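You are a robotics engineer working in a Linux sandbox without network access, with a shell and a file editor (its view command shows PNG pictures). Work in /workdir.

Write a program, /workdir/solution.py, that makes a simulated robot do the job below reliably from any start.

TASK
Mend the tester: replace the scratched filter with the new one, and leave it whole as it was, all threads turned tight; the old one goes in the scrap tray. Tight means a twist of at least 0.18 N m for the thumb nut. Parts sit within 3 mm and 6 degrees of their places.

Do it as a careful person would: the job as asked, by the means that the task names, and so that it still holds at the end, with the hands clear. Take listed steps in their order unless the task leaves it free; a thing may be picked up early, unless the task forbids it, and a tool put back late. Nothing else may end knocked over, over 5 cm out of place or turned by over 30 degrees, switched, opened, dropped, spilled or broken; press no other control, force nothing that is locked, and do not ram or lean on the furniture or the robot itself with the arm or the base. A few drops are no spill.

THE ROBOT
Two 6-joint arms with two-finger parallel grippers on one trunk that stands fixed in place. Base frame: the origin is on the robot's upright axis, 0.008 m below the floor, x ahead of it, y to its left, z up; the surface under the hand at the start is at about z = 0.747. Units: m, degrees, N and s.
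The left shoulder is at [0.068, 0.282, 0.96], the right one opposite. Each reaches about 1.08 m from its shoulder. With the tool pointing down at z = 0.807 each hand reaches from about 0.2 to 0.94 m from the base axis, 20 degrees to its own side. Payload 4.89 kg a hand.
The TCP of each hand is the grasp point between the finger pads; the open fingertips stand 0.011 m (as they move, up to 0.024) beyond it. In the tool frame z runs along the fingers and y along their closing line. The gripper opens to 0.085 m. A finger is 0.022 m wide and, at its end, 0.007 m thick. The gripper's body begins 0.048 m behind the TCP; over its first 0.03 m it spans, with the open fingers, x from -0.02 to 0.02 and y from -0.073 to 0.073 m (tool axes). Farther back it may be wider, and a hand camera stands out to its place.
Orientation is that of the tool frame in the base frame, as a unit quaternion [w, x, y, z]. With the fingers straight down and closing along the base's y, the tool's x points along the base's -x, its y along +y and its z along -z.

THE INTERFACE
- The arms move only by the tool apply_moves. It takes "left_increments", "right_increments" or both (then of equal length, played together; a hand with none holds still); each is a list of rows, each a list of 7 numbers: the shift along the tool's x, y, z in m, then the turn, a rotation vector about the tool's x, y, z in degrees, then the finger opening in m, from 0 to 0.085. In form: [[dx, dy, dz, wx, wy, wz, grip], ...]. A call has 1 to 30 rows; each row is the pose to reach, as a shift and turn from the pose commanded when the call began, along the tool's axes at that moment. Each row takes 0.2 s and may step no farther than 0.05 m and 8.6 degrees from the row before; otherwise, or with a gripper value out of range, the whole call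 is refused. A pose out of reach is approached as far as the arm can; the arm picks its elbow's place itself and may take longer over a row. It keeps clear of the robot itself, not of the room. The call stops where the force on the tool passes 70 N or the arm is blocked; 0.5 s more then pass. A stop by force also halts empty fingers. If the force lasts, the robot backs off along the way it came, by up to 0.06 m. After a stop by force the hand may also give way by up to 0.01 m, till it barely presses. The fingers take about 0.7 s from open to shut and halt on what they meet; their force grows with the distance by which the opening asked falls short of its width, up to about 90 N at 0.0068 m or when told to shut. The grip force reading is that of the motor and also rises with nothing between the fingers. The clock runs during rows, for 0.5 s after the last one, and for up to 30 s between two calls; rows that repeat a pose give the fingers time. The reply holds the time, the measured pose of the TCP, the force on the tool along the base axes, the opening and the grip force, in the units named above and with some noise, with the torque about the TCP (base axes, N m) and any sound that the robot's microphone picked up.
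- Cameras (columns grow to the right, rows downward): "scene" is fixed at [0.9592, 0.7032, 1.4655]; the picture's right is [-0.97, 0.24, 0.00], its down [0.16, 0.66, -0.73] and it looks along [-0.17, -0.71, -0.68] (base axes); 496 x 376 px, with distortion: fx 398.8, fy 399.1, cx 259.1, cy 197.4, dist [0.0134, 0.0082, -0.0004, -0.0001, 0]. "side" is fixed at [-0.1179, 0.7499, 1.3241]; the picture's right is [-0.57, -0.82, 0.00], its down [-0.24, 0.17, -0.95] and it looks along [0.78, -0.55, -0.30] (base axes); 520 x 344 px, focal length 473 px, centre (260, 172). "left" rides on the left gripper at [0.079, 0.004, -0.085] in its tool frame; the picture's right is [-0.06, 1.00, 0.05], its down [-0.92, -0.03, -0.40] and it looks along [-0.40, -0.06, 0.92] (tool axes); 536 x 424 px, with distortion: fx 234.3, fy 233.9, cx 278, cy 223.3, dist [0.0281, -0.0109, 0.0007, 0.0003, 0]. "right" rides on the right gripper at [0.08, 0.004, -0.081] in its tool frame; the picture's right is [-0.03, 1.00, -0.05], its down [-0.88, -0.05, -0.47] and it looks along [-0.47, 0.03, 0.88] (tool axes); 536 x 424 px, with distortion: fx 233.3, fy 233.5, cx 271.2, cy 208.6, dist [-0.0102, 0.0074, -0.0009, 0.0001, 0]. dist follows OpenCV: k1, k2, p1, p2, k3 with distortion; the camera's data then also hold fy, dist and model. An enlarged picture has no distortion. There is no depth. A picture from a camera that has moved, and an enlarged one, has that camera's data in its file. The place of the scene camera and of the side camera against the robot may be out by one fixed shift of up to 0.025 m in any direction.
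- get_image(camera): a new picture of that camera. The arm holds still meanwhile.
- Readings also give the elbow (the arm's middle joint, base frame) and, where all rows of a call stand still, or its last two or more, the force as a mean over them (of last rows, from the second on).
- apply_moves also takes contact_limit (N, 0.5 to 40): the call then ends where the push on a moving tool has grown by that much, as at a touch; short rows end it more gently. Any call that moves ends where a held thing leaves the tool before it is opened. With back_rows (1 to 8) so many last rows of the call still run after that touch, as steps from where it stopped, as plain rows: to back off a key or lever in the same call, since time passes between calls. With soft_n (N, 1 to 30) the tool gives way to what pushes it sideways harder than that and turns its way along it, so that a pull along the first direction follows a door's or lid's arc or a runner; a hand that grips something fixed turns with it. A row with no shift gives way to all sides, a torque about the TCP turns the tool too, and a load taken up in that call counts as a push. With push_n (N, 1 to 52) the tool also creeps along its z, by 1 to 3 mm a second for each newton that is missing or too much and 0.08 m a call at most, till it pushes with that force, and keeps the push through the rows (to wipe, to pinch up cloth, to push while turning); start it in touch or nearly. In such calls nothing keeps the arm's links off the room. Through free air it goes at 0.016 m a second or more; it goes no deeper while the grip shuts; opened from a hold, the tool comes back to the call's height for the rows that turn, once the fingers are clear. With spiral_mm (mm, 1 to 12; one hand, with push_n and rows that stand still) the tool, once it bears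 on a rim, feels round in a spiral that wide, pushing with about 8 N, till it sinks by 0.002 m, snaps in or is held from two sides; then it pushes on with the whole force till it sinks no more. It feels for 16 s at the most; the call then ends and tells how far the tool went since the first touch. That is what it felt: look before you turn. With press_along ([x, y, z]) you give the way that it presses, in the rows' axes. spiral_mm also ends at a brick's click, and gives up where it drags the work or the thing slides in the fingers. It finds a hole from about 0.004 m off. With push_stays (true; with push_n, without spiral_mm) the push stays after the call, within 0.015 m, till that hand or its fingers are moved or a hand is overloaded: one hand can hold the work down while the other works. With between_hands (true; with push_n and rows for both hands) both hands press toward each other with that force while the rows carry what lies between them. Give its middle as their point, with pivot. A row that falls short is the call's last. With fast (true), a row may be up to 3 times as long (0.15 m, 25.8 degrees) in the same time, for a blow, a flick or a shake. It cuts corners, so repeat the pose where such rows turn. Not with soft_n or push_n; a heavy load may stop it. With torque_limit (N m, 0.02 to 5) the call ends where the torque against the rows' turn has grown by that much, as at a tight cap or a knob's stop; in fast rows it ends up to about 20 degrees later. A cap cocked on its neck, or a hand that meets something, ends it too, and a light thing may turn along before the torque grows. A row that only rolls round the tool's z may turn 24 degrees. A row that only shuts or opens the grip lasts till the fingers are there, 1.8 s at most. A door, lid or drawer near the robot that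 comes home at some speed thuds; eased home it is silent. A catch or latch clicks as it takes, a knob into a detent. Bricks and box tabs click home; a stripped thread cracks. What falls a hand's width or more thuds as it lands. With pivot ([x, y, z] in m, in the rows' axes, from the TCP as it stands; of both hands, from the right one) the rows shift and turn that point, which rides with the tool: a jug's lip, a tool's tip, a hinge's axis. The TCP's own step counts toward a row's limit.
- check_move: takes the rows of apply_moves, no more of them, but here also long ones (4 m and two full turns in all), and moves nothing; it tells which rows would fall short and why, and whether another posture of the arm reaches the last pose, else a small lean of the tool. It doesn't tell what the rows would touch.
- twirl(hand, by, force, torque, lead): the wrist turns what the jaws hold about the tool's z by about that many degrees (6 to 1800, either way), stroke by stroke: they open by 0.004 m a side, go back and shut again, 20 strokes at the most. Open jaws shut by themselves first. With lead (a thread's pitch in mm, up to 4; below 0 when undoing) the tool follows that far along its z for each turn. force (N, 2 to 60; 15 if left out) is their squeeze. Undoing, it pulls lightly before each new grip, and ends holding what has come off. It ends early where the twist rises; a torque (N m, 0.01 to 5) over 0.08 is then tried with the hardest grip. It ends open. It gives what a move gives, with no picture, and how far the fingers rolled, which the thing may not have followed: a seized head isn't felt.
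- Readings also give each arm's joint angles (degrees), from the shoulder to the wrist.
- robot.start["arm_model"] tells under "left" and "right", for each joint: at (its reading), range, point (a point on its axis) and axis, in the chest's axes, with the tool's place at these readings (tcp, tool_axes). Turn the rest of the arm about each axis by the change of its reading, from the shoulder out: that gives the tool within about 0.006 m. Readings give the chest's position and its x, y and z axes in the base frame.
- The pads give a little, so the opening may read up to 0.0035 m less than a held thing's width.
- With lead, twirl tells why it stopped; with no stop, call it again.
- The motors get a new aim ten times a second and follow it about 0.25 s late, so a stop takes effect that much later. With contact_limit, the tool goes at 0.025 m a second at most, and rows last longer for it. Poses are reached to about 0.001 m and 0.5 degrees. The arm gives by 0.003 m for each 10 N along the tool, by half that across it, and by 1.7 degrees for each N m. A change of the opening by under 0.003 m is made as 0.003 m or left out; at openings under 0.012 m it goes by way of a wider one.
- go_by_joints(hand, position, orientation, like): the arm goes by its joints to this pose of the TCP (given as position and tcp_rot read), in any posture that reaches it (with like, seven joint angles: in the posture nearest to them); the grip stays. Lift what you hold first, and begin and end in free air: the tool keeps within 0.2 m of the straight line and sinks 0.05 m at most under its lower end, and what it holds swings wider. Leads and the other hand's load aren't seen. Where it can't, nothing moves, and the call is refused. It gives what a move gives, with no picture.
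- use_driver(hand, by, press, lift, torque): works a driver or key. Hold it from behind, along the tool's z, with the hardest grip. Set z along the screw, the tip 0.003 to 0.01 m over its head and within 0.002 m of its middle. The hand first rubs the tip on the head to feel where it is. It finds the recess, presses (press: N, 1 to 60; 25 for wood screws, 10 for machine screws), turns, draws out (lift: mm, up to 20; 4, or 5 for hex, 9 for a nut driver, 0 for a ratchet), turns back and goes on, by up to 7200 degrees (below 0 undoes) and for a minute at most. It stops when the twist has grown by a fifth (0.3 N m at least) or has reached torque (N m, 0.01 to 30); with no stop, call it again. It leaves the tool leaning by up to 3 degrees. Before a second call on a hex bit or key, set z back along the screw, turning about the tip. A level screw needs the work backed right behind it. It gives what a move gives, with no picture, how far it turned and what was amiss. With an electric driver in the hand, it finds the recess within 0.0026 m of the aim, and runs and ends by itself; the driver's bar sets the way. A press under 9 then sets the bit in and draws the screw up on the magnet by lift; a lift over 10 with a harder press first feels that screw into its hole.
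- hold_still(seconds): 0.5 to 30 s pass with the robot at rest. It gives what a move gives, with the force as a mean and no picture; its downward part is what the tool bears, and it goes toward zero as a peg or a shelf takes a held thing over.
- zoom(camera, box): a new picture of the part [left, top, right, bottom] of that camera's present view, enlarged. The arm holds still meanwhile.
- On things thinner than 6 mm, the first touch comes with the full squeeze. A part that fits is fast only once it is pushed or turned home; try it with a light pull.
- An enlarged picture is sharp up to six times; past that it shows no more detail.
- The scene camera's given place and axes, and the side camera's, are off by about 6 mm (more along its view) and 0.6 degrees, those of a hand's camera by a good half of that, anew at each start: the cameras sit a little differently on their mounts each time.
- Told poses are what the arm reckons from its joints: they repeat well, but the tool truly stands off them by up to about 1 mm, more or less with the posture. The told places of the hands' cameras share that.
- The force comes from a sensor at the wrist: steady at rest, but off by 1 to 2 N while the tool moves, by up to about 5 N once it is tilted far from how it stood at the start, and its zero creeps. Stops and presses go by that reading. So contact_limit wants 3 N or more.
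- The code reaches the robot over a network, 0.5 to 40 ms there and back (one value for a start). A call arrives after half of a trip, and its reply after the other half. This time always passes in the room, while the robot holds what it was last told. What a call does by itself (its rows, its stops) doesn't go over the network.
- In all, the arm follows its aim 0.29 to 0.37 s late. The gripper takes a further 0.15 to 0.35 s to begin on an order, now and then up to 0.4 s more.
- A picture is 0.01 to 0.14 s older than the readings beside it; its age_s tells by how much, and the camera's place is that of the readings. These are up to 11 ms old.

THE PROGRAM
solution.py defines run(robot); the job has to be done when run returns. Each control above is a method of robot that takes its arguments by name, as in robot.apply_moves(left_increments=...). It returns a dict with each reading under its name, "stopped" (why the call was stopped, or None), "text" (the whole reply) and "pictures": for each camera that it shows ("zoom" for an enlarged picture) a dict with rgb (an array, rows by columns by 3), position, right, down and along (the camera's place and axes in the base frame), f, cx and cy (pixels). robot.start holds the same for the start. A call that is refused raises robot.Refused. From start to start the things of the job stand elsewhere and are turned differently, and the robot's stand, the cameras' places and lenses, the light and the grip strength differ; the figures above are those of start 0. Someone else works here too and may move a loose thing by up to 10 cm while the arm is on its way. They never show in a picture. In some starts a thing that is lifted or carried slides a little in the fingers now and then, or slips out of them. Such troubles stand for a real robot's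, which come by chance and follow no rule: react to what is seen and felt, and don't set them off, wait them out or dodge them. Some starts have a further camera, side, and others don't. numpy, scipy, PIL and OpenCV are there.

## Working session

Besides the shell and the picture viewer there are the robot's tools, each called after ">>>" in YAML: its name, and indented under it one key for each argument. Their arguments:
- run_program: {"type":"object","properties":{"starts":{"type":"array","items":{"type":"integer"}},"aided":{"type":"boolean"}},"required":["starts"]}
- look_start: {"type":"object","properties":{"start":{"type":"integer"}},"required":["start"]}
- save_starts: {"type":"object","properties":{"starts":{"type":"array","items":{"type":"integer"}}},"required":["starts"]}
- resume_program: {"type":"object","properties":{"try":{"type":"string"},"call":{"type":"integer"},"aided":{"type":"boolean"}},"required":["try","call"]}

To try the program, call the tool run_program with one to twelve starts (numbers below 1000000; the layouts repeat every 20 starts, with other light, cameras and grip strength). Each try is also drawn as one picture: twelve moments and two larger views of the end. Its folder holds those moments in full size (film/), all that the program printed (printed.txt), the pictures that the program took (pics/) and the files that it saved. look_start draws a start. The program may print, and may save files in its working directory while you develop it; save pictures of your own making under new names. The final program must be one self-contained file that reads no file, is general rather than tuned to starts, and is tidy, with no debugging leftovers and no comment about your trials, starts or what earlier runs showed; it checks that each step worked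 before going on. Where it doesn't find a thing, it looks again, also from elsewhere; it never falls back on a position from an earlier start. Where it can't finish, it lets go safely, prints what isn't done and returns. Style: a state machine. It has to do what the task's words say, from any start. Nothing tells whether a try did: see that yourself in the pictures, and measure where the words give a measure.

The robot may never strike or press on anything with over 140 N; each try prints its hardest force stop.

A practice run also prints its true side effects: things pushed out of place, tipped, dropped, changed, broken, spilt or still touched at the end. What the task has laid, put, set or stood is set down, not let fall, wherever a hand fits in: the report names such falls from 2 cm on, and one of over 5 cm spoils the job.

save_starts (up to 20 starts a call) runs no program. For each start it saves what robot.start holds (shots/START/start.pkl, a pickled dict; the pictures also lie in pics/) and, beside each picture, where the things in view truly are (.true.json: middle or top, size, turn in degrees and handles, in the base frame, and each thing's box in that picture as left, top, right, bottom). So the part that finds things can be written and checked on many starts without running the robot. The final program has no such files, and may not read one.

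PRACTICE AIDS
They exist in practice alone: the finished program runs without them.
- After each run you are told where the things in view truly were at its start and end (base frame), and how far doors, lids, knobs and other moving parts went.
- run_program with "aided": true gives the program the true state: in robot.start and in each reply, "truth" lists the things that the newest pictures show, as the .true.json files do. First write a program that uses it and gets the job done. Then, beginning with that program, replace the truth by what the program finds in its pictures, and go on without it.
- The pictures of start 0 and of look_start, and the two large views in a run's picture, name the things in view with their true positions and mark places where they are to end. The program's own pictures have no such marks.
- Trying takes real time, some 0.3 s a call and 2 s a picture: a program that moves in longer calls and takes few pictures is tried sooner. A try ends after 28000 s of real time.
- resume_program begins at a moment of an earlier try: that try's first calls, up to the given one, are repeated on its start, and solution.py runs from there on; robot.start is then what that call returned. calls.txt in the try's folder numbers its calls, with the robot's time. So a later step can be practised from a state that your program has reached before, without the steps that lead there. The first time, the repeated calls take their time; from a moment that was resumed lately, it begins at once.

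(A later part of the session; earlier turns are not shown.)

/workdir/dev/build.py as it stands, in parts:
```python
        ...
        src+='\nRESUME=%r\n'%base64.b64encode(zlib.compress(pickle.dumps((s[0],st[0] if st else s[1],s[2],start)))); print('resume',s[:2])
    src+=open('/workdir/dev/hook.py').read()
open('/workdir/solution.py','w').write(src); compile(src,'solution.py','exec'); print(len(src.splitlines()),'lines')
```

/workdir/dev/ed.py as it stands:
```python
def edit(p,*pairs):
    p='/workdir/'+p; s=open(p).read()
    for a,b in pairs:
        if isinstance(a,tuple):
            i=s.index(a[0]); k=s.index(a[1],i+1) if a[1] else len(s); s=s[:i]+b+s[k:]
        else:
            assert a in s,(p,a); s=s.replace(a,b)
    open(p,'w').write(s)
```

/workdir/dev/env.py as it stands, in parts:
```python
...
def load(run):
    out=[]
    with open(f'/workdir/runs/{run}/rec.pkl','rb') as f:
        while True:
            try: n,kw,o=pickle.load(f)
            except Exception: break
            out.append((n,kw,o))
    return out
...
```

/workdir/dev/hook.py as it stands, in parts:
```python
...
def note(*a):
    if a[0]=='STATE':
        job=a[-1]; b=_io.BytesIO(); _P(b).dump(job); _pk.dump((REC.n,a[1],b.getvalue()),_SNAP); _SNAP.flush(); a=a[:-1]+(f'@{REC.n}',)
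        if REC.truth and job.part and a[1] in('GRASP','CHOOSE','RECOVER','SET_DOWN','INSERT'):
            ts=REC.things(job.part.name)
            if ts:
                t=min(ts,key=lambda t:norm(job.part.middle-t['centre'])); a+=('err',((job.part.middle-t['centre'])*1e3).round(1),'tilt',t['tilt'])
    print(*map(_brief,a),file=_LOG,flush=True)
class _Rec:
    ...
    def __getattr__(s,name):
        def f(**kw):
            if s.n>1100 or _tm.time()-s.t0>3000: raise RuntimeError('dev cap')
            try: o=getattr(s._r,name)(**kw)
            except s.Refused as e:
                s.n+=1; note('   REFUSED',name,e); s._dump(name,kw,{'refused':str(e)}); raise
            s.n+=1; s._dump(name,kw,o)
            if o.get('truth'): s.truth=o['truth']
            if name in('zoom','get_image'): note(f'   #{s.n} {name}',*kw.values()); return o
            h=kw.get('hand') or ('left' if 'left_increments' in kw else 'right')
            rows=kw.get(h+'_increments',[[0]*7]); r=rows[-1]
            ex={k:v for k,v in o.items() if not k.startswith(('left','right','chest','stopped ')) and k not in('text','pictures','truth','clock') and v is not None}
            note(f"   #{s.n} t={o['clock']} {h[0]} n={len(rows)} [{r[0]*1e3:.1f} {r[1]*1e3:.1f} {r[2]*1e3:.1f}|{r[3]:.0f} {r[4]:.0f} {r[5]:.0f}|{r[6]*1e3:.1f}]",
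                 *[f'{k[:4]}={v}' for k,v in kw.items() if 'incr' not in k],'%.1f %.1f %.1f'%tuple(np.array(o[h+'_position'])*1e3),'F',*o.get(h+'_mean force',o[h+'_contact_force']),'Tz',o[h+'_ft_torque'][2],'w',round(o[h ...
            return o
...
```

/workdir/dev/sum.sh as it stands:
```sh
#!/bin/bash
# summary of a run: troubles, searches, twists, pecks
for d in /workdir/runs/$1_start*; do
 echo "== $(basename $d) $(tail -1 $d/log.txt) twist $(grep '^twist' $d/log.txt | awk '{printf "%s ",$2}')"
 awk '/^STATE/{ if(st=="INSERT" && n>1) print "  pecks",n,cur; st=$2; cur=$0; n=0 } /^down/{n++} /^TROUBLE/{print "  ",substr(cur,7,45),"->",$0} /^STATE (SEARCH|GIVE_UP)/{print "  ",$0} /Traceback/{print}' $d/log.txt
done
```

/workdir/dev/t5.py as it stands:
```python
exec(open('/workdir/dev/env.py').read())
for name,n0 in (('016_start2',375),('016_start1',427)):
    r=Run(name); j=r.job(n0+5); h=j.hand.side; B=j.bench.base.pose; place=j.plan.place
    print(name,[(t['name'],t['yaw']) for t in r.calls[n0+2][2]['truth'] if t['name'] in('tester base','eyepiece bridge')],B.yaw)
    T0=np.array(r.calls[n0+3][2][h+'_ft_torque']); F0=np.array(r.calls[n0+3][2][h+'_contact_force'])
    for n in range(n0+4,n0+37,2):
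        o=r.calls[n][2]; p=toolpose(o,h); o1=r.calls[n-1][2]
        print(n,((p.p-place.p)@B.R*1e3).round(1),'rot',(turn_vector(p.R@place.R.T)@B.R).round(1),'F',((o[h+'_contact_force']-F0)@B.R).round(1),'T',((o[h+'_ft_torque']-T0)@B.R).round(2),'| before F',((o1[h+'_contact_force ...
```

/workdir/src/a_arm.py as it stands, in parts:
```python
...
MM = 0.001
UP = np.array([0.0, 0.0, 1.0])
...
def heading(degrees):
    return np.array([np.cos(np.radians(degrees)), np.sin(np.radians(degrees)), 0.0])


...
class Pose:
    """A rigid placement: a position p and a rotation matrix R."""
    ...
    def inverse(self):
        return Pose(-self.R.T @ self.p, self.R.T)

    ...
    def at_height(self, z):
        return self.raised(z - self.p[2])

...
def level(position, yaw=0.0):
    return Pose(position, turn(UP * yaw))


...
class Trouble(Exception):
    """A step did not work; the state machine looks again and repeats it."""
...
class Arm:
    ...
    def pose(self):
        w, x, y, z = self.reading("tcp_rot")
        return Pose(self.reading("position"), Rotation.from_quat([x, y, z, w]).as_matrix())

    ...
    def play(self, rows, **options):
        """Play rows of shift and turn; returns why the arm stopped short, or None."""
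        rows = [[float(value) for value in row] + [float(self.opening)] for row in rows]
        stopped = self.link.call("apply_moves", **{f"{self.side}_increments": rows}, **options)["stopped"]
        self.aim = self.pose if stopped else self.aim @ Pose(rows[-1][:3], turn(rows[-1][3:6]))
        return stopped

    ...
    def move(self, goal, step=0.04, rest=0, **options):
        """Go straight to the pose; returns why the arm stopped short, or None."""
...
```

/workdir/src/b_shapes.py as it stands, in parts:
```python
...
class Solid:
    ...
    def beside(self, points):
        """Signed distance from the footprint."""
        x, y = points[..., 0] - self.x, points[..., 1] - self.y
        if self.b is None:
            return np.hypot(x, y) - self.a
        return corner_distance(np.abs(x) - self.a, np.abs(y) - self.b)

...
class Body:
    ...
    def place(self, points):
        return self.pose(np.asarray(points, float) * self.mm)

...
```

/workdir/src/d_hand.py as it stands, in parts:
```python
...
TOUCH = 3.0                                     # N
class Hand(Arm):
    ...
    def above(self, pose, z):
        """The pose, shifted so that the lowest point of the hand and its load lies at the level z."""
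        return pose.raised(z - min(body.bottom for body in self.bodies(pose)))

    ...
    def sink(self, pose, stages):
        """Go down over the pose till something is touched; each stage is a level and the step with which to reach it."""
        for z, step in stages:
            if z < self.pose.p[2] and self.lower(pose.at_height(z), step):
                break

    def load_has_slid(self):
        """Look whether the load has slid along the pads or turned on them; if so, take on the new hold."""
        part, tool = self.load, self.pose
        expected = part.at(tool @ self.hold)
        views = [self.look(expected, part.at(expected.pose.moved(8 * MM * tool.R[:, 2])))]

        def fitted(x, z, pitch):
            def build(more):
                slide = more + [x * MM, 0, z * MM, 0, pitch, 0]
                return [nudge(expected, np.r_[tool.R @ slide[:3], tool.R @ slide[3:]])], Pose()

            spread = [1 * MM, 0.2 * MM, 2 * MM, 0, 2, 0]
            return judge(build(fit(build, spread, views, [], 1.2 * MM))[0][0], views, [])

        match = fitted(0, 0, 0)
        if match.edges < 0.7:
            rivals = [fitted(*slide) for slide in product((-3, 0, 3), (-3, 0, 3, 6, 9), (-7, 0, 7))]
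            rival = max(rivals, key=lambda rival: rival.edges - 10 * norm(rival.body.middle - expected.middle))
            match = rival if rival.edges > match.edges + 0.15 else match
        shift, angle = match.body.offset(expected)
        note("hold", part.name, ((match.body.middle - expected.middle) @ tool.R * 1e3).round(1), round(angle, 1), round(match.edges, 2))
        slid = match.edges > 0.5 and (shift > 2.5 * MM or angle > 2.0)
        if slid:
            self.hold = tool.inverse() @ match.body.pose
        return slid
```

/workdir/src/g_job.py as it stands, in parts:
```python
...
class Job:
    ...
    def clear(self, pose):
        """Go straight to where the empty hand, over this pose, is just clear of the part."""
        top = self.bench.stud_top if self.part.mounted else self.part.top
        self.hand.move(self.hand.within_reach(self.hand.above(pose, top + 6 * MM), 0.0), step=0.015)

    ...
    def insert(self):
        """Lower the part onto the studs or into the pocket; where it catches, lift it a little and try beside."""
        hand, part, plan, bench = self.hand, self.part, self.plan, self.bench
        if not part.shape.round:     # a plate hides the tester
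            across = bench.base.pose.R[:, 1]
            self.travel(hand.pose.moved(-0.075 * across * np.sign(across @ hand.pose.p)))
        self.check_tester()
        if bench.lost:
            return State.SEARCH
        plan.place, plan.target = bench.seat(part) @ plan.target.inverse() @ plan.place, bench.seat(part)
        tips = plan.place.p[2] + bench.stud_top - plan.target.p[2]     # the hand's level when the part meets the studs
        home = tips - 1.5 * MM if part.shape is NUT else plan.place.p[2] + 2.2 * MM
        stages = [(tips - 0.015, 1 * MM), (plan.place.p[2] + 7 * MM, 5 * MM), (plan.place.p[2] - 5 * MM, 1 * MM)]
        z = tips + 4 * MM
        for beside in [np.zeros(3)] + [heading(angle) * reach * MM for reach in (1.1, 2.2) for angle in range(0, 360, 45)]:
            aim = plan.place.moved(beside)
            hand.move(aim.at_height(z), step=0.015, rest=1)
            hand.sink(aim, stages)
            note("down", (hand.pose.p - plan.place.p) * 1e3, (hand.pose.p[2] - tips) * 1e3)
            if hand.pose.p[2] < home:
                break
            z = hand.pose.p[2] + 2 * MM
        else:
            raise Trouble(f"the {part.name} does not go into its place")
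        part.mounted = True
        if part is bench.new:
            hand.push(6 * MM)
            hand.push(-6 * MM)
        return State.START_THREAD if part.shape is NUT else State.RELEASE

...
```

```bash
cd /workdir && python dev/t5.py; bash dev/sum.sh 016; bash dev/sum.sh 015
```

```text
016_start2 [('tester base', -103.0), ('eyepiece bridge', -103.0)] -103.00545952015247
379 [ 0.3 -0.4  8. ] rot [ 0.1 -0.1 -0.1] F [-0.2  0.3 -0.2] T [ 0.06 -0.02 -0.04] | before F [0. 0.] 0.0
381 [-0.7  1.   8.6] rot [ 0.1 -0.1 -0.1] F [-0.4 -0.3  2.1] T [ 0.02 -0.16 -0.02] | before F [ 0.2 -0.1] -0.01
383 [-0.9  1.2  8.6] rot [-0.2  0.1 -0.1] F [ 0.3 -0.   0.8] T [0.05 0.   0.  ] | before F [0.1 0.1] -0.02
385 [-0.6 -0.3  8.6] rot [-0.2  0.1 -0.1] F [-0.8  0.4  1.5] T [-0.07 -0.03  0.01] | before F [0.4 0.7] -0.04
387 [-0.4  0.2  8.9] rot [ 0.1 -0.2  0.3] F [0.3 1.1 1.6] T [ 0.    0.04 -0.04] | before F [2.3 3.1] -0.15
389 [ 0.  -0.8  9.6] rot [-0.   0.2 -0.1] F [ 0.7  4.2 -0.9] T [0.05 0.02 0.  ] | before F [0.1 3.9] 0.0
391 [ 0.2 -0.9 10.3] rot [-0.   0.2 -0.1] F [-0.5  3.6  0. ] T [-0.07  0.02  0.02] | before F [-0.9  3.6] -0.02
393 [ 0.4 -0.8 10.4] rot [ 0.3 -0.2 -0.1] F [-0.4  0.8 -0.1] T [-0.02  0.01 -0.01] | before F [-2.  3.] 0.01
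395 [ 0.9  0.4 10.6] rot [-0.   0.2 -0.1] F [-0.6  0.4  0.2] T [-0.04 -0.04  0.  ] | before F [-3.6 -0.2] -0.03
397 [0.1 1.5 8.6] rot [-0.6 -0.1  0.1] F [-0.1 -0.4  1. ] T [-0.02  0.01  0.04] | before F [ 0.9 -4.4] -0.17
399 [-0.8  0.9  8.9] rot [ 0.3 -0.4  0.2] F [ 2.  -2.   1.1] T [-0.14  0.07  0.02] | before F [ 4.6 -2.6] 0.02
401 [-1.   0.9  9.9] rot [0.3 0.  0.1] F [4.1 0.  0.5] T [-0.05  0.01  0.05] | before F [5.5 1.2] 0.01
403 [-1.3 -1.  11.8] rot [ 0.1  0.1 -0.4] F [ 2.4  2.2 -0.3] T [-0.1  -0.05  0.01] | before F [5.4 3. ] 0.01
405 [-1.3 -1.6  9.5] rot [ 0.1  0.1 -0.2] F [ 0.4  4.6 -0.5] T [-0.07  0.   -0.02] | before F [-0.5  5. ] -0.18
407 [ 0.  -2.1 11.3] rot [0.1 0.1 0.3] F [-3.   2.3 -0.2] T [-0.02 -0.06 -0.03] | before F [-5.4  4.5] -0.06
409 [ 1.3 -0.9 11.9] rot [-0.2 -0.1  0.3] F [-4.3  1.  -1.1] T [-0.05  0.06 -0.04] | before F [-7.8 -1.4] -0.01
411 [ 1.9  0.5 12.4] rot [-0.7  0.1 -0.1] F [-4.6 -3.1  1. ] T [-0.08 -0.04 -0.06] | before F [-5.3 -3.7] 0.01
016_start1 [('tester base', -54.0), ('eyepiece bridge', -53.0)] -53.70708635514755
431 [-0.   0.5  7.6] rot [ 0.2 -0.2 -0. ] F [0.1 0.5 0.6] T [-0.11  0.04  0.  ] | before F [0. 0.] 0.0
433 [0.6 0.2 7.8] rot [-0.5  0.2 -0. ] F [-0.   1.1  0.8] T [-0.12  0.09 -0.01] | before F [ 0.5 -0.4] 0.0
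435 [0.1 0.8 7.6] rot [ 0.2 -0.2 -0. ] F [-0.6  0.5  1.7] T [-0.12 -0.08  0.02] | before F [0.1 0.5] 0.0
437 [-0.1  1.   7.7] rot [-0.1  0.1  0.1] F [0.9 0.1 2.7] T [-0.16  0.09 -0.03] | before F [1.5 0. ] -0.03
439 [-1.4 -0.   7.7] rot [-0.   0.3  0.1] F [0.9 0.4 1.1] T [-0.06  0.16  0.02] | before F [3.5 1.6] -0.03
441 [-1.1 -0.7  8.2] rot [-0.2 -0.2 -0. ] F [0.8 1.1 1.4] T [-0.15  0.12  0.  ] | before F [0.2 0.6] -0.02
443 [ 0.2 -0.6  8.1] rot [0.  0.  0.1] F [0.4 1.1 0.6] T [-0.1   0.15  0.01] | before F [-0.5  2. ] 0.06
445 [ 0.4 -1.1  8. ] rot [0.  0.  0.1] F [-0.5  1.2  1.4] T [-0.08  0.08  0.01] | before F [-0.9  2.5] 0.0
447 [ 1.1 -0.1  7.8] rot [-0.1  0.1 -0.4] F [0.4 0.4 0.7] T [-0.06  0.1   0.01] | before F [-2.3 -0.1] -0.01
449 [1.7 1.7 8.1] rot [ 0.4 -0.2  0.1] F [0.2 0.9 1.6] T [-0.16  0.1   0.02] | before F [-1.4 -1.4] -0.04
451 [0.1 2.  7.9] rot [-0.1  0.1  0.1] F [0.5 0.1 2.6] T [-0.08  0.01  0.02] | before F [ 2.3 -0.9] 0.0
453 [-1.9  1.8  7.9] rot [-0.1  0.1  0.1] F [0.1 0.  2. ] T [-0.1  -0.05 -0.04] | before F [2.6 0.3] -0.01
455 [-2.2  0.1  7.8] rot [-0.1 -0.1 -0.4] F [-0.1  0.4  1.7] T [-0.09 -0.03  0.  ] | before F [1.6 2. ] 0.06
457 [-1.4 -1.9  7.7] rot [-0.1 -0.1  0.1] F [-0.3  0.4  0.9] T [-0.01 -0.05  0.03] | before F [0.4 3.2] 0.02
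459 [-0.2 -2.3  7.7] rot [-0.1  0.1  0.1] F [-0.9  1.   1. ] T [-0.1  -0.02  0.04] | before F [-1.8  3.2] 0.01
461 [ 2.  -1.9  7.7] rot [0.3 0.  0.1] F [-0.4  0.2  0.4] T [-0.03  0.04  0.01] | before F [-1.8  0.4] -0.01
463 [2.4 0.4 7.9] rot [-0.1 -0.1 -0.2] F [ 0.6 -0.8  1.6] T [ 0.06  0.1  -0.01] | before F [-1.7 -1.1] -0.07
== 016_start1 real time 2016 cpu 31 twist 0.3 0.34 
   INSERT eyepiece bridge @427 err [ 0.4 -0.5  0 -> TROUBLE the eyepiece bridge does not go into its place
  pecks 17 STATE INSERT eyepiece bridge @427 err [ 0.4 -0.5  0.5] tilt 0
== 016_start11 real time 1477 cpu 28 twist 0.31 0.31 
  pecks 2 STATE INSERT spacer tube @365 err [-0.6  0.  -0.4] tilt 0
== 016_start15 real time 1465 cpu 28 twist 0.33 0.3 
== 016_start2 real time 1718 cpu 31 twist 0.3 0.33 
   INSERT eyepiece bridge @375 err [-0.9 -0.2 -0 -> TROUBLE the eyepiece bridge does not go into its place
  pecks 17 STATE INSERT eyepiece bridge @375 err [-0.9 -0.2 -0.5] tilt 0
== 016_start3 real time 1507 cpu 29 twist 0.32 0.32 
== 016_start8 real time 1782 cpu 44 twist 0.3 0.34 
   LIFT thumb nut @111 -> TROUBLE the thumb nut did not come free
   STATE SEARCH thumb nut @120
   GRASP new filter @317 err [0.1 0.1 0. ] tilt  -> TROUBLE the new filter is not between the fingers
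   STATE SEARCH new filter @329
  pecks 2 STATE INSERT stage plate @386 err [ 0.   0.5 -0.7] tilt 0
  pecks 2 STATE INSERT eyepiece bridge @461 err [-0.5  0.2 -0.9] tilt 1
  pecks 8 STATE INSERT thumb nut @564 err [ 0.4 -0.1 -0.5] tilt 0
== 015_start0 real time 752 cpu 19 twist 
   APPROACH new filter @294 -> TROUBLE the new filter is not where it was
== 015_start1 real time 1007 cpu 20 twist 
Traceback (most recent call last):
== 015_start10 real time 759 cpu 19 twist 
== 015_start12 real time 806 cpu 20 twist 
== 015_start14 real time 648 cpu 18 twist 
   GRASP scratched filter @262 err [-0.   0.5 -0 -> TROUBLE the fingers met something on the way to the scratched filter
== 015_start15 real time 813 cpu 20 twist 
   STATE SEARCH None @17
== 015_start5 real time 776 cpu 19 twist 
   APPROACH scratched filter @280 -> TROUBLE the scratched filter is not where it was
== 015_start9 real time 804 cpu 20 twist 
```

```bash
cd /workdir && grep -n "STATE" runs/016_start2/log.txt | grep -n "eyepiece" ; awk '/STATE APPROACH eyepiece bridge/{c++} c==2{print}' runs/016_start2/log.txt | cut -c1-200 | head -60
```

```text
21:206:STATE APPROACH eyepiece bridge @138
22:220:STATE GRASP eyepiece bridge @143 err [-1.   0.6 -2. ] tilt 0
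23:226:STATE LIFT eyepiece bridge @148
24:229:STATE CARRY eyepiece bridge @150
25:240:STATE SET_DOWN eyepiece bridge @155 err [-0.5  0.  -2.3] tilt 0
26:245:STATE RELEASE eyepiece bridge @158
27:248:STATE VERIFY eyepiece bridge @160
28:252:STATE CHOOSE eyepiece bridge @162 err [-0.4  0.4 -1.6] tilt 0
94:679:STATE APPROACH eyepiece bridge @362
95:688:STATE GRASP eyepiece bridge @365 err [-0.7  0.3 -1.6] tilt 0
96:694:STATE LIFT eyepiece bridge @370
97:696:STATE CARRY eyepiece bridge @371
98:705:STATE INSERT eyepiece bridge @375 err [-0.9 -0.2 -0.5] tilt 0
99:762:STATE RECOVER eyepiece bridge @411 err [-74.3  19.1  23.5] tilt 1
100:765:STATE CARRY eyepiece bridge @413
101:775:STATE SET_DOWN eyepiece bridge @418 err [-1.  -0.5 -0.5] tilt 1
102:780:STATE RELEASE eyepiece bridge @421
103:783:STATE VERIFY eyepiece bridge @423
104:787:STATE CHOOSE eyepiece bridge @425 err [-0.9 -0.3 -1.6] tilt 0
105:788:STATE APPROACH eyepiece bridge @425
106:797:STATE GRASP eyepiece bridge @428 err [-0.9 -0.4 -1.6] tilt 0
107:803:STATE LIFT eyepiece bridge @433
108:805:STATE CARRY eyepiece bridge @434
109:814:STATE INSERT eyepiece bridge @438 err [-0.7  1.  -1.8] tilt 0
110:823:STATE RELEASE eyepiece bridge @443
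111:826:STATE VERIFY eyepiece bridge @445
112:833:STATE CHOOSE eyepiece bridge @448 err [-0.8  0.3 -2. ] tilt 0
STATE APPROACH eyepiece bridge @362
plan right SEAT [ 0.      0.     15.3993] (-133.46437833456164, array([0., 0., 0.])) (-106.0269985270214, array([0., 0., 0.])) [ 0.6393 -0.2557  0.8563]
   #363 t=615.8 r n=18 [-86.2 272.4 92.1|0 -0 108|25.6] 730.5 76.2 838.6 F -0.55 0.02 -0.44 Tz 0.02 w 25.2 0.0 j 134
   #364 get_image right
track scrap tray [0. 0. 0.] 0.0 0.0 0.0
track thumb nut [0. 0. 0.] 0.0 0.0 0.0
track thumb nut [0. 0. 0.] 0.0 0.0 0.0
   #365 zoom right [102, 85, 398, 320]
check eyepiece bridge [0.26 1.27 0.  ] 0.83 0.77 0.78
STATE GRASP eyepiece bridge @365 err [-0.7  0.3 -1.6] tilt 0
   #366 t=617.5 r n=1 [0.0 0.0 0.0|0 0 0|62.6] 730.4 76.3 838.6 F -0.63 -0.13 -0.5 Tz 0.01 w 62.6 0.1 j 134
   #367 t=619.0 r n=4 [1.5 -0.2 34.5|-0 0 0|62.6] 730.9 77.5 803.7 F -1.4 -0.3 -0.5 Tz 0.03 w 62.6 0.0 j 134
   #368 t=621.1 r n=7 [0.1 -0.2 28.3|-0 0 -0|62.6] cont=4.800000000000001 730.9 77.6 775.9 F -0.2 -0.2 0.1 Tz 0.03 w 62.6 0.1 j 134
   #369 t=622.4 r n=3 [0.0 0.0 0.0|0 0 0|62.6] 730.9 77.6 776.1 F -0.23 -0.19 -0.24 Tz 0.02 w 62.6 0.0 j 134
   #370 t=623.7 r n=1 [0.0 0.0 0.0|0 0 0|49.1] 730.9 77.7 776.2 F -0.29 -0.27 -0.02 Tz 0.03 w 54.7 20.2 j 134
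STATE LIFT eyepiece bridge @370
   #371 t=626.0 r n=8 [-0.0 -0.0 -30.0|0 0 0|49.1] cont=6.0 730.5 77.5 806.0 F -0.4 -0.1 -1.6 Tz 0.01 w 54.7 19.5 j 134
STATE CARRY eyepiece bridge @371
   #372 t=628.0 r n=6 [-0.4 0.0 -100.0|0 -0 0|49.1] 731.0 78.1 906.0 F -0.9 0.0 -1.4 Tz 0.02 w 54.7 20.1 j 134
   #373 t=632.1 r n=17 [-345.5 5.6 -1.9|-0 0 -3|49.1] 639.1 -255.2 908.1 F -0.51 -0.18 -1.58 Tz 0.02 w 54.7 20.0 j 106
   #374 get_image right
track scrap tray [ 1.2 -0.3  0. ] 0.32 0.0 0.09
track thumb nut [-0.4  0.1  0. ] 0.91 0.84 1.0
track thumb nut [-3.4  2.   0. ] 0.44 0.0 0.12
   #375 zoom right [49, 89, 445, 402]
hold eyepiece bridge [0.4 0.1 1.3] 0.2 0.89
STATE INSERT eyepiece bridge @375 err [-0.9 -0.2 -0.5] tilt 0
   #376 t=634.4 r n=7 [0.2 -75.2 -0.1|-0 -0 0|49.1] 565.7 -237.9 908.1 F -1.02 -0.31 -1.4 Tz 0.02 w 54.7 19.5 j 109
   #377 zoom right [187, 80, 527, 349]
tester [ 639.2955 -255.6539  750.8705] -103.05
tester [ 638.9961 -255.3734  750.8705] -103.01 0.89
   #378 t=636.9 r n=8 [0.2 75.0 12.9|0 0 -0|49.1] 638.1 -255.5 895.2 F -1.1 -0.1 -1.5 Tz 0.02 w 54.7 19.4 j 106
   #379 t=641.5 r n=21 [0.1 0.2 19.0|0 0 -0|49.1] cont=3.0 638.5 -255.6 879.7 F -0.8 0.0 -1.7 Tz -0.02 w 54.7 19.8 j 106 stopped:row 20 ): the force on the tool changed by as much as
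down [-0.4961 -0.2266  8.035 ] -11.482560893196215
   #380 t=642.6 r n=2 [0.6 1.5 -2.0|0 0 -0|49.1] 640.1 -255.0 882.3 F -1.2 -0.3 -1.9 Tz 0.01 w 54.7 19.6 j 106
   #381 t=644.1 r n=7 [-0.1 0.0 5.7|0 0 -0|49.1] cont=3.0 640.1 -254.9 880.3 F -1.3 0.4 0.6 Tz 0.0 w 54.7 19.3 j 106 stopped:row 5 (: the force on the tool changed by as much as 
down [1.1039 0.4734 8.635 ] -10.882560893196281
   #382 t=645.3 r n=2 [0.2 -0.4 -2.0|0 0 -0|49.1] 640.1 -254.6 882.0 F -1.0 -0.2 -1.0 Tz 0.0 w 54.7 19.7 j 106
   #383 t=647.1 r n=8 [-0.0 -0.1 6.0|-0 -0 -0|49.1] cont=3.0 640.4 -254.8 880.3 F -1.2 -0.4 -0.7 Tz 0.02 w 54.7 19.7 j 106 stopped:row 6 (: the force on the tool changed by as much as 
down [1.4039 0.5734 8.635 ] -10.882560893196281
   #384 t=648.2 r n=2 [0.2 -1.5 -2.0|-0 -0 -0|49.1] 639.0 -254.8 882.0 F -0.5 -0.7 -1.7 Tz -0.02 w 54.7 20.2 j 106
   #385 t=650.0 r n=8 [0.1 -0.0 6.0|-0 -0 -0|49.1] cont=3.0 638.8 -254.7 880.3 F -0.5 0.6 0.0 Tz 0.03 w 54.7 19.6 j 106 stopped:row 6 (: the force on the tool changed by as much as 
down [-0.1961  0.6734  8.635 ] -10.882560893196281
   #386 t=651.1 r n=2 [-0.0 -0.6 -2.0|-0 -0 -0|49.1] 638.7 -254.6 881.6 F 1.4 -3.0 -1.8 Tz -0.13 w 54.7 19.5 j 106
   #387 t=652.7 r n=8 [0.0 -0.0 6.1|0 -0 -0|49.1] cont=3.0 639.3 -255.0 880.6 F -0.1 -0.6 0.1 Tz -0.02 w 54.7 19.9 j 106 stopped:row 6 (: the force on the tool changed by as much as 
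down [0.3039 0.3734 8.935 ] -10.582560893196202
   #388 t=653.8 r n=2 [-0.7 -1.3 -2.0|0 0 0|49.1] 638.2 -255.1 882.4 F 2.7 -1.1 -2.4 Tz 0.02 w 54.7 19.8 j 106
   #389 t=655.4 r n=8 [0.0 0.0 6.4|-0 0 -0|49.1] cont=3.0 638.2 -255.2 881.3 F 2.8 -1.7 -2.4 Tz 0.02 w 54.7 20.3 j 106 stopped:row 5 (: the force on the tool changed by as much as 
down [-0.7961  0.1734  9.635 ] -9.88256089319628
   #390 t=656.5 r n=2 [-0.9 0.2 -2.0|-0 -0 -0|49.1] 638.1 -255.5 882.9 F 2.6 0.0 -1.8 Tz 0.0 w 54.7 19.4 j 106
   #391 t=658.1 r n=9 [-0.0 -0.0 7.1|0 -0 -0|49.1] cont=3.0 638.1 -255.4 882.0 F 2.5 -0.4 -1.5 Tz 0.04 w 54.7 19.8 j 106 stopped:row 5 (: the force on the tool changed by as much as 
down [-0.8961 -0.0266 10.335 ] -9.182560893196246
   #392 t=659.2 r n=2 [-0.8 1.1 -2.0|-0 -0 -0|49.1] 638.1 -255.7 883.8 F 2.3 1.2 -2.4 Tz 0.03 w 54.7 19.9 j 106
   #393 t=661.0 r n=9 [0.0 -0.0 7.8|0 -0 -0|49.1] cont=3.0 638.1 -255.6 882.1 F -0.2 0.1 -1.6 Tz 0.01 w 54.7 18.8 j 106 stopped:row 6 (: the force on the tool changed by as much as 
down [-0.8961 -0.2266 10.435 ] -9.082560893196256
   #394 t=662.1 r n=2 [-0.2 1.8 -2.0|0 0 -0|49.1] 638.9 -256.3 883.6 F -0.5 3.5 -2.6 Tz -0.01 w 54.7 19.0 j 106
   #395 t=663.6 r n=9 [0.0 -0.0 7.9|-0 -0 -0|49.1] cont=3.0 639.2 -256.3 882.3 F -0.6 0.4 -1.3 Tz 0.02 w 54.7 19.6 j 106 stopped:row 4 (: the force on the tool changed by as much as 
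down [ 0.2039 -0.9266 10.635 ] -8.882560893196278
   #396 t=664.6 r n=2 [1.4 1.7 -2.0|-0 -0 -0|49.1] 640.4 -256.1 884.5 F -5.6 0.0 -2.3 Tz -0.15 w 54.7 20.1 j 106
   #397 t=666.8 r n=10 [-0.0 -0.0 8.1|0 -0 -0|49.1] cont=3.0 640.4 -255.8 880.3 F -1.5 0.1 -0.5 Tz 0.06 w 54.7 19.9 j 106 stopped:row 8 (: the force on the tool changed by as much as 
```

```bash
cd /workdir && awk '/STATE INSERT thumb nut @564/{c++} c==1{print}' runs/016_start8/log.txt | cut -c1-170 | head -42; grep -h "^down" -B1 runs/016_start{3,15}/log.txt | grep down | head -40; cat dev/exp3.py | head -50
```

```text
STATE INSERT thumb nut @564 err [ 0.4 -0.1 -0.5] tilt 0
   #565 zoom left [202, 45, 515, 292]
tester [691.3966  42.4725 759.3428] -81.94
tester [691.5318  42.9691 759.3428] -81.87 0.68
   #566 t=956.0 l n=3 [-0.2 -0.4 7.9|0 -0 -0|21.6] 683.0 99.5 912.3 F 0.3 -0.3 0.2 Tz 0.01 w 25.3 19.1 j 165
   #567 t=958.1 l n=20 [0.1 -0.0 18.9|0 -0 -0|21.6] cont=3.0 683.5 99.0 908.4 F 0.1 -0.1 1.2 Tz 0.0 w 25.3 18.9 j 165 stopped:row 8 ( the force on the tool changed by as 
down [ 0.0215 -0.3217 11.1479] -0.23718286857588033
   #568 t=959.2 l n=2 [0.7 -0.8 -2.0|0 0 -0|21.6] 684.2 99.8 910.2 F 0.2 -0.2 -0.2 Tz 0.01 w 25.3 19.5 j 166
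   #569 t=960.9 l n=18 [0.1 0.1 16.7|-0 -0 0|21.6] cont=3.0 684.3 98.8 908.2 F 0.2 -0.9 0.1 Tz 0.02 w 25.3 19.2 j 166 stopped:row 6 ( the force on the tool changed by as 
down [ 0.8215 -0.5217 10.9479] -0.4371828685758583
   #570 t=962.0 l n=2 [-0.7 -1.1 -2.0|-0 -0 0|21.6] 684.4 101.6 909.8 F -0.2 -0.6 0.2 Tz 0.0 w 25.3 19.8 j 165
   #571 t=963.5 l n=18 [0.2 0.3 16.5|0 0 -0|21.6] cont=3.0 684.3 101.3 909.3 F 0.2 -0.7 1.0 Tz 0.01 w 25.3 19.1 j 165 stopped:row 5 ( the force on the tool changed by as 
down [ 0.8215  1.9783 12.0479] 0.6628171314241316
   #572 t=964.6 l n=2 [-0.3 1.2 -2.0|0 0 -0|21.6] 683.6 100.4 911.2 F -0.1 -0.1 0.0 Tz 0.02 w 25.3 19.6 j 165
   #573 t=966.3 l n=19 [-0.0 0.0 17.6|0 0 -0|21.6] cont=3.0 683.5 100.6 909.3 F -0.2 -0.3 1.2 Tz 0.0 w 25.3 18.9 j 165 stopped:row 6 ( the force on the tool changed by as
down [ 0.0215  1.2783 12.0479] 0.6628171314241316
   #574 t=967.3 l n=2 [-0.4 0.8 -2.0|0 0 -0|21.6] 682.7 99.6 911.1 F 0.3 0.0 -0.4 Tz 0.01 w 25.3 18.8 j 165
   #575 t=969.0 l n=19 [-0.1 -0.1 17.6|0 0 -0|21.6] cont=3.0 682.5 99.9 909.0 F 0.5 -0.3 0.8 Tz 0.01 w 25.3 18.6 j 165 stopped:row 6 ( the force on the tool changed by as
down [-0.9785  0.5783 11.7479] 0.3628171314241646
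   #576 t=970.0 l n=2 [0.2 0.6 -2.0|0 0 -0|21.6] 682.5 100.0 910.9 F 0.4 -0.3 0.1 Tz -0.01 w 25.3 18.9 j 165
   #577 t=971.8 l n=19 [0.0 0.1 17.3|0 -0 -0|21.6] cont=3.0 682.5 99.5 909.1 F 0.0 -0.5 1.0 Tz 0.02 w 25.3 19.1 j 165 stopped:row 6 ( the force on the tool changed by as 
down [-0.9785  0.1783 11.8479] 0.4628171314241536
   #578 t=972.9 l n=2 [0.7 0.7 -2.0|0 -0 -0|21.6] 682.4 98.0 911.0 F 0.4 0.4 -0.2 Tz 0.0 w 25.3 19.1 j 166
   #579 t=974.6 l n=19 [-0.0 -0.1 17.4|-0 -0 0|21.6] cont=3.0 682.4 98.3 909.0 F 0.2 -0.2 0.4 Tz 0.02 w 25.3 19.1 j 166 stopped:row 6 ( the force on the tool changed by a
down [-1.0785 -1.0217 11.7479] 0.3628171314241646
   #580 t=975.6 l n=2 [1.0 -0.5 -2.0|-1 -0 0|21.6] 683.8 98.2 911.1 F -0.3 -0.4 -0.3 Tz 0.01 w 25.3 19.4 j 165
   #581 t=977.8 l n=19 [-0.1 0.0 17.4|0 0 -0|21.6] cont=3.0 683.7 98.6 905.2 F 0.7 0.2 1.1 Tz 0.01 w 25.3 18.5 j 165 stopped:row 8 ( the force on the tool changed by as m
down [ 0.2215 -0.7217  7.9479] -3.437182868575861
STATE START_THREAD thumb nut @581
   #582 t=978.9 l n=2 [0.0 0.0 0.7|0 0 0|21.6] 683.7 98.6 905.2 F 0.7 0.3 0.6 Tz 0.01 w 25.3 18.8 j 165
   #583 t=982.7 l n=15 [0.0 0.0 1.2|0 0 333|21.6] torq=0.1 684.4 98.7 904.3 F 2.8 1.7 2.6 Tz 0.03 w 25.3 18.3 j -168
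   #584 t=984.4 l n=1 [0.0 0.0 0.0|0 0 0|33.6] 684.5 98.7 904.3 F 0.16 -0.22 0.54 Tz 0.01 w 33.7 0.0 j -168
   #585 t=988.1 l n=15 [0.0 0.0 -0.0|0 0 -336|33.6] 683.7 98.1 903.3 F -0.3 -0.2 0.5 Tz 0.0 w 33.7 0.2 j 168
   #586 t=989.3 l n=1 [0.0 0.0 0.0|0 0 0|21.6] 683.8 98.3 903.4 F 0.11 -0.13 0.69 Tz 0.0 w 24.9 19.0 j 168
   #587 t=990.4 l n=2 [0.0 0.0 0.7|0 0 0|21.6] 683.8 98.3 903.4 F -0.2 -0.2 3.4 Tz 0.01 w 24.9 19.0 j 168
   #588 t=994.5 l n=15 [0.0 0.0 1.2|0 0 336|21.6] torq=0.1 684.0 98.4 902.4 F 0.2 0.3 3.0 Tz 0.02 w 24.9 19.2 j -168
   #589 t=995.7 l n=1 [0.0 0.0 0.0|0 0 0|33.6] 683.9 98.4 901.3 F 0.22 0.07 1.47 Tz 0.02 w 34.1 0.0 j -168
   #590 t=999.5 l n=15 [0.0 0.0 -0.0|0 0 -336|33.6] 683.7 98.2 901.3 F -0.1 0.1 0.2 Tz 0.01 w 34.1 0.1 j 168
   #591 t=1000.5 l n=1 [0.0 0.0 0.0|0 0 0|21.6] 683.7 98.2 901.4 F 0.06 0.15 0.52 Tz 0.02 w 25.3 18.5 j 168
   #592 t=1001.6 l n=2 [0.0 0.0 -1.8|0 0 0|21.6] 683.7 98.0 901.7 F 0.2 -0.8 -4.5 Tz 0.03 w 25.3 18.7 j 168
   #593 t=1002.9 l n=3 [0.0 0.0 0.0|0 0 0|21.6] 683.8 98.1 901.8 F 0.17 -0.94 -4.73 Tz 0.01 w 25.3 18.6 j 168
   #594 t=1003.9 l n=2 [0.0 0.0 1.8|0 0 0|21.6] 683.7 98.4 901.4 F -0.5 1.4 0.5 Tz 0.0 w 25.3 18.7 j 168
down [-0.4614  0.2449 -0.2698]
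down [-0.1038 -0.2816  1.1302]
down [ 0.2009 -0.1094  1.1386]
down [-0.1024  0.3639 -0.9979]
down [-0.4255 -0.8373 -0.4979]
down [0.0479 0.0595 0.2386]
down [-0.0639 -0.3313 -1.0516]
down [0.4759 0.1615 1.9675] -87.40167335917815
down [-0.0344 -0.0094  0.9274] -76.95540762914487
down [ 0.1534 -0.0185  0.7883] -69.53036640262766
down [ 0.2608 -0.3696  0.2883] -70.0303664026276
down [0.4505 0.1743 1.3215] -17.355407629144892
down [-0.2878 -0.2294  6.9039] -4.302267846323038
down [0.0068 0.0928 7.3039] -3.902267846323082
down [-0.0051  0.2728  0.2334]
down [-0.0849  0.0764  0.2334]
down [0.8684 0.1929 0.5974]
down [ 0.0311  0.1025 -0.4611]
down [-0.0031  0.0338  0.0389]
down [-0.3217 -0.3194 -0.5026]
down [0.0015 0.2944 0.7529]
down [-0.4815 -0.1109  0.0356] -92.30558151309953
down [-0.1124  0.3194  0.7118] -79.76116862826987
down [0.1216 0.278  0.8885] -71.76869751400771
down [ 0.0784 -0.0036 -0.3115] -72.9686975140078
down [0.0063 0.2517 0.3369] -18.961168628269796
down [-0.0249 -0.4181  8.9046] -2.6741994797977453
down [-0.1043 -0.2331  8.5046] -3.0741994797977013
_rng=np.random.default_rng()
def _carry(self):
    hand,part,plan,bench=self.hand,self.part,self.plan,self.bench
    place=self.planner.stance(hand,part,plan.target,hand.hold,plan.goal is Goal.SEAT,play=2*MM)
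    if part is bench.new: place=place.raised(0.09)
    route=self.planner.route(hand,place.raised(0.035))
    if len(route)>2: hand.move(route[0]); route=route[1:]
    path=hand.line(hand.aim,route[0],0.025)
    k=int(_rng.integers(1,max(2,min(len(path),22)-1)))
    rows=[]
    for i,p in enumerate(path[:k+3]):
        s=hand.aim.inverse()@p; rows.append([*map(float,np.r_[s.p,turn_vector(s.R)]),float(hand.opening if i<k else part.width+4*MM)])
    hand.link.call('apply_moves',**{hand.side+'_increments':rows}); hand.aim=hand.pose
    hand.load=None; hand.opening=0.085; part.pose=hand.pose@hand.hold; bench.scrap.append(part); self.tries=0
    note('STATE','DROPPED',part.name,self)
    hand.move(hand.within_reach(hand.pose.at_height(max(hand.pose.p[2],bench.floor+0.2))),rest=5)
    seen=[]
    def around(point,zoom):
        b=bench.board.pose; out=b.R[:,1]*np.sign(b.R[:,1]@b.p)
        above=Pose(point,FINGERS_DOWN).at_height(bench.height(STUD_TOP))
        for roll,shift in ((100,(0.01,0,0.07)),(0,(-0.08,0.11,0.09)),(0,(-0.08,-0.11,0.09)),(-100,(0.01,0,0.07)))[::1 if zoom else -1]:
            d=hand.arm_bearing(above)[0]+roll; p=level(above.p,d)(shift); p=p-out*max((p-b.p)@out-0.03,0)
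            hand.move(hand.within_reach(Pose(p,hand_axes(d)),8*MM),rest=2)
            hand.look(point+zoom*np.vstack([np.eye(3),-np.eye(3)]) if zoom else None); seen.extend(REC.things(part.name))
    around(part.pose.p,0)
    old=[q.middle for q in bench.parts if q is not part and q.name==part.name]
    ts=[t for t in seen if all(norm(o-t['centre'])>0.012 for o in old)]
    if ts:
        t=ts[-1]; note('DROP',part.name,'from',part.middle.round(3),'to',t['centre'],'h',round((t['centre'][2]-bench.floor)/bench.base.mm),'tilt',t['tilt'],'base',bench.base.local(np.array(t['centre'])).round(),'board',bench.board.local(np.array(t['centre'])).round(),REC.n)
        around(np.array(t['centre']),0.06 if part.shape.round else 0.1)
        part.pose=Pose(np.array(t['centre'])-UP*part.shape.height/2*part.mm)
    else: note('DROP',part.name,'gone')
    return State.CHOOSE
def _choose(self):
    b=self.bench
    if b.lost: return State.SEARCH
    left=[p for p in b.parts if p not in b.scrap]
    if not left: return State.FINISH
    self.part=left[0]; self.goal=Goal.TRAY if self.part is b.old else Goal.SEAT if self.part is b.new else Goal.BENCH
    return State.APPROACH
def _loose(self):
    h=self.hand; part=self.part; pick=h.aim
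    heel=np.array([-11*MM,0,fingertip(part.width)]); R=turn([0,11,0]); p=pick@Pose(heel-R@heel,R)
    h.move(p.raised(-1*MM),step=0.5*MM,rest=2); h.move(p.raised(8*MM),rest=2); h.move(pick.raised(0.012),rest=2)
Job.carry=_carry; Job.choose=_choose; Job.work_loose=_loose; Bench.track=lambda *a,**k:None
```

```bash
cd /workdir && cp -r src dev/src_ctx4 && python - <<'E'
import sys; sys.path.insert(0,'/workdir/dev')
from ed import edit
edit('src/d_hand.py',
('''    def load_has_slid(self):''','''    def wiggle(self, reach):
        """Press the load down lightly while circling and twisting it, so that it slips off the edge that it caught on."""
        steps = np.arange(1, 31)
        swell = np.sin(np.pi * steps / 30)[:, None]
        shifts = reach * swell * [heading(48 * step) for step in steps]
        twists = 0.9 * swell * np.outer(np.sin(0.57 * steps), UP) * (not self.load.shape.round)
        R = self.aim.R
        self.play(np.c_[shifts @ R, twists @ R], push_n=TOUCH, press_along=(-UP @ R).tolist())
        self.aim = self.aim.at_height(self.pose.p[2])

    def load_has_slid(self):'''))
edit('src/g_job.py',
(('''        z = tips + 4 * MM
''','''        else:
            raise Trouble(f"the {part.name} does not go into'''),
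'''        aim = plan.place.at_height(tips + 4 * MM)
        for reach in (1.0, 1.3, 1.7, 2.2, 2.8, 0.0):
            hand.move(aim, step=0.015, rest=1)
            hand.sink(aim, stages)
            note("down", (hand.pose.p - plan.place.p) * 1e3, (hand.pose.p[2] - tips) * 1e3)
            if hand.pose.p[2] < home:
                break
            hand.wiggle(reach * MM)
            aim = Pose(hand.pose.p, aim.R)
'''),
("where it catches, lift it a little and try beside.","where it catches, wiggle it."))
edit('dev/hook.py',("s.n>1100 or _tm.time()-s.t0>3000","s.n>1400 or _tm.time()-s.t0>9000"))
E
cat > dev/exp4.py <<'E'
def experiment(job):
    hand,part,plan,bench=job.hand,job.part,job.plan,job.bench
    rng=np.random.default_rng(1); rel=plan.target.inverse()@plan.place
    for trial in range(9):
        e=np.r_[rng.uniform(-1,1,2)*(1.2 if trial<6 else 2.2),rng.uniform(-.8,.8)]*(trial>0)
        plan.place=plan.target@level([e[0]*MM,e[1]*MM,0],e[2])@rel
        note('TRIAL',e.round(2))
        try: job.insert()
        except Trouble as t: note('TROUBLE',t)
        part.mounted=False; bench.sure.clear()
        hand.move(hand.above(hand.aim,bench.stud_top+0.012),step=5*MM)
        hand.load_has_slid()
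E
python dev/build.py exp=dev/exp4.py resume=016_start1:427
```

```text
resume (427, 'INSERT')
1926 lines
```

>>> resume_program:
  try: "016_start1"
  call: 427
  aided: true

```text
start 1: the program ran to its end; ended at 879 s after 82 calls; force stops 0; side effects: pt bridge is still touched; picture: runs/017_start1/film.png
truly, at the start (base frame, m): tester base middle [0.84, 0.081, 0.806], turned -57.0 degrees; new filter middle [0.968, 0.123, 0.752], turned -131.0 degrees; stage plate middle [0.84, 0.081, 0.792], turned -57.0 degrees; eyepiece bridge middle [0.84, 0.081, 0.856], turned -57.0 degrees; spacer tube middle [0.809, 0.128, 0.822], turned -57.0 degrees; spacer tube middle [0.87, 0.035, 0.822], turned -57.0 degrees; thumb nut middle [0.809, 0.128, 0.863], turned 116.0 degrees; thumb nut middle [0.87, 0.035, 0.862], turned 75.0 degrees; scratched filter middle [0.84, 0.081, 0.782], turned -57.0 degrees; scrap top [1.004, -0.15, 0.751], turned -32.0 degrees; yellow t-shirt middle [0.613, 0.489, 0.768], its own corners (two of the hem, then the upper outer ends) [[0.568, 0.554, 0.738], [0.612, 0.497, 0.738], [0.554, 0.396, 0.738], [0.65, 0.576, 0.738]], the middle of its top edge [0.637, 0.405, 0.742], 21% lying open
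truly, at the end (base frame, m): tester base middle [0.836, 0.077, 0.806], turned -53.0 degrees; new filter middle [0.836, 0.076, 0.782], turned 139.0 degrees; stage plate middle [0.836, 0.076, 0.792], turned -53.0 degrees; eyepiece bridge middle [0.836, 0.076, 0.891], turned -53.0 degrees; spacer tube middle [0.803, 0.121, 0.822], turned -58.0 degrees; spacer tube middle [0.87, 0.032, 0.822], turned -54.0 degrees; thumb nut middle [0.894, 0.19, 0.754], turned -166.0 degrees; thumb nut middle [0.725, 0.113, 0.754], turned 119.0 degrees; scratched filter middle [1.005, -0.151, 0.756], turned 148.0 degrees; scrap top [1.004, -0.15, 0.751], turned -32.0 degrees; work board middle [0.872, 0.077, 0.748], turned -54.0 degrees; leaflet middle [1.126, 0.194, 0.869], turned -58.0 degrees; scrap tray middle [1.004, -0.15, 0.758], turned -32.0 degrees
```

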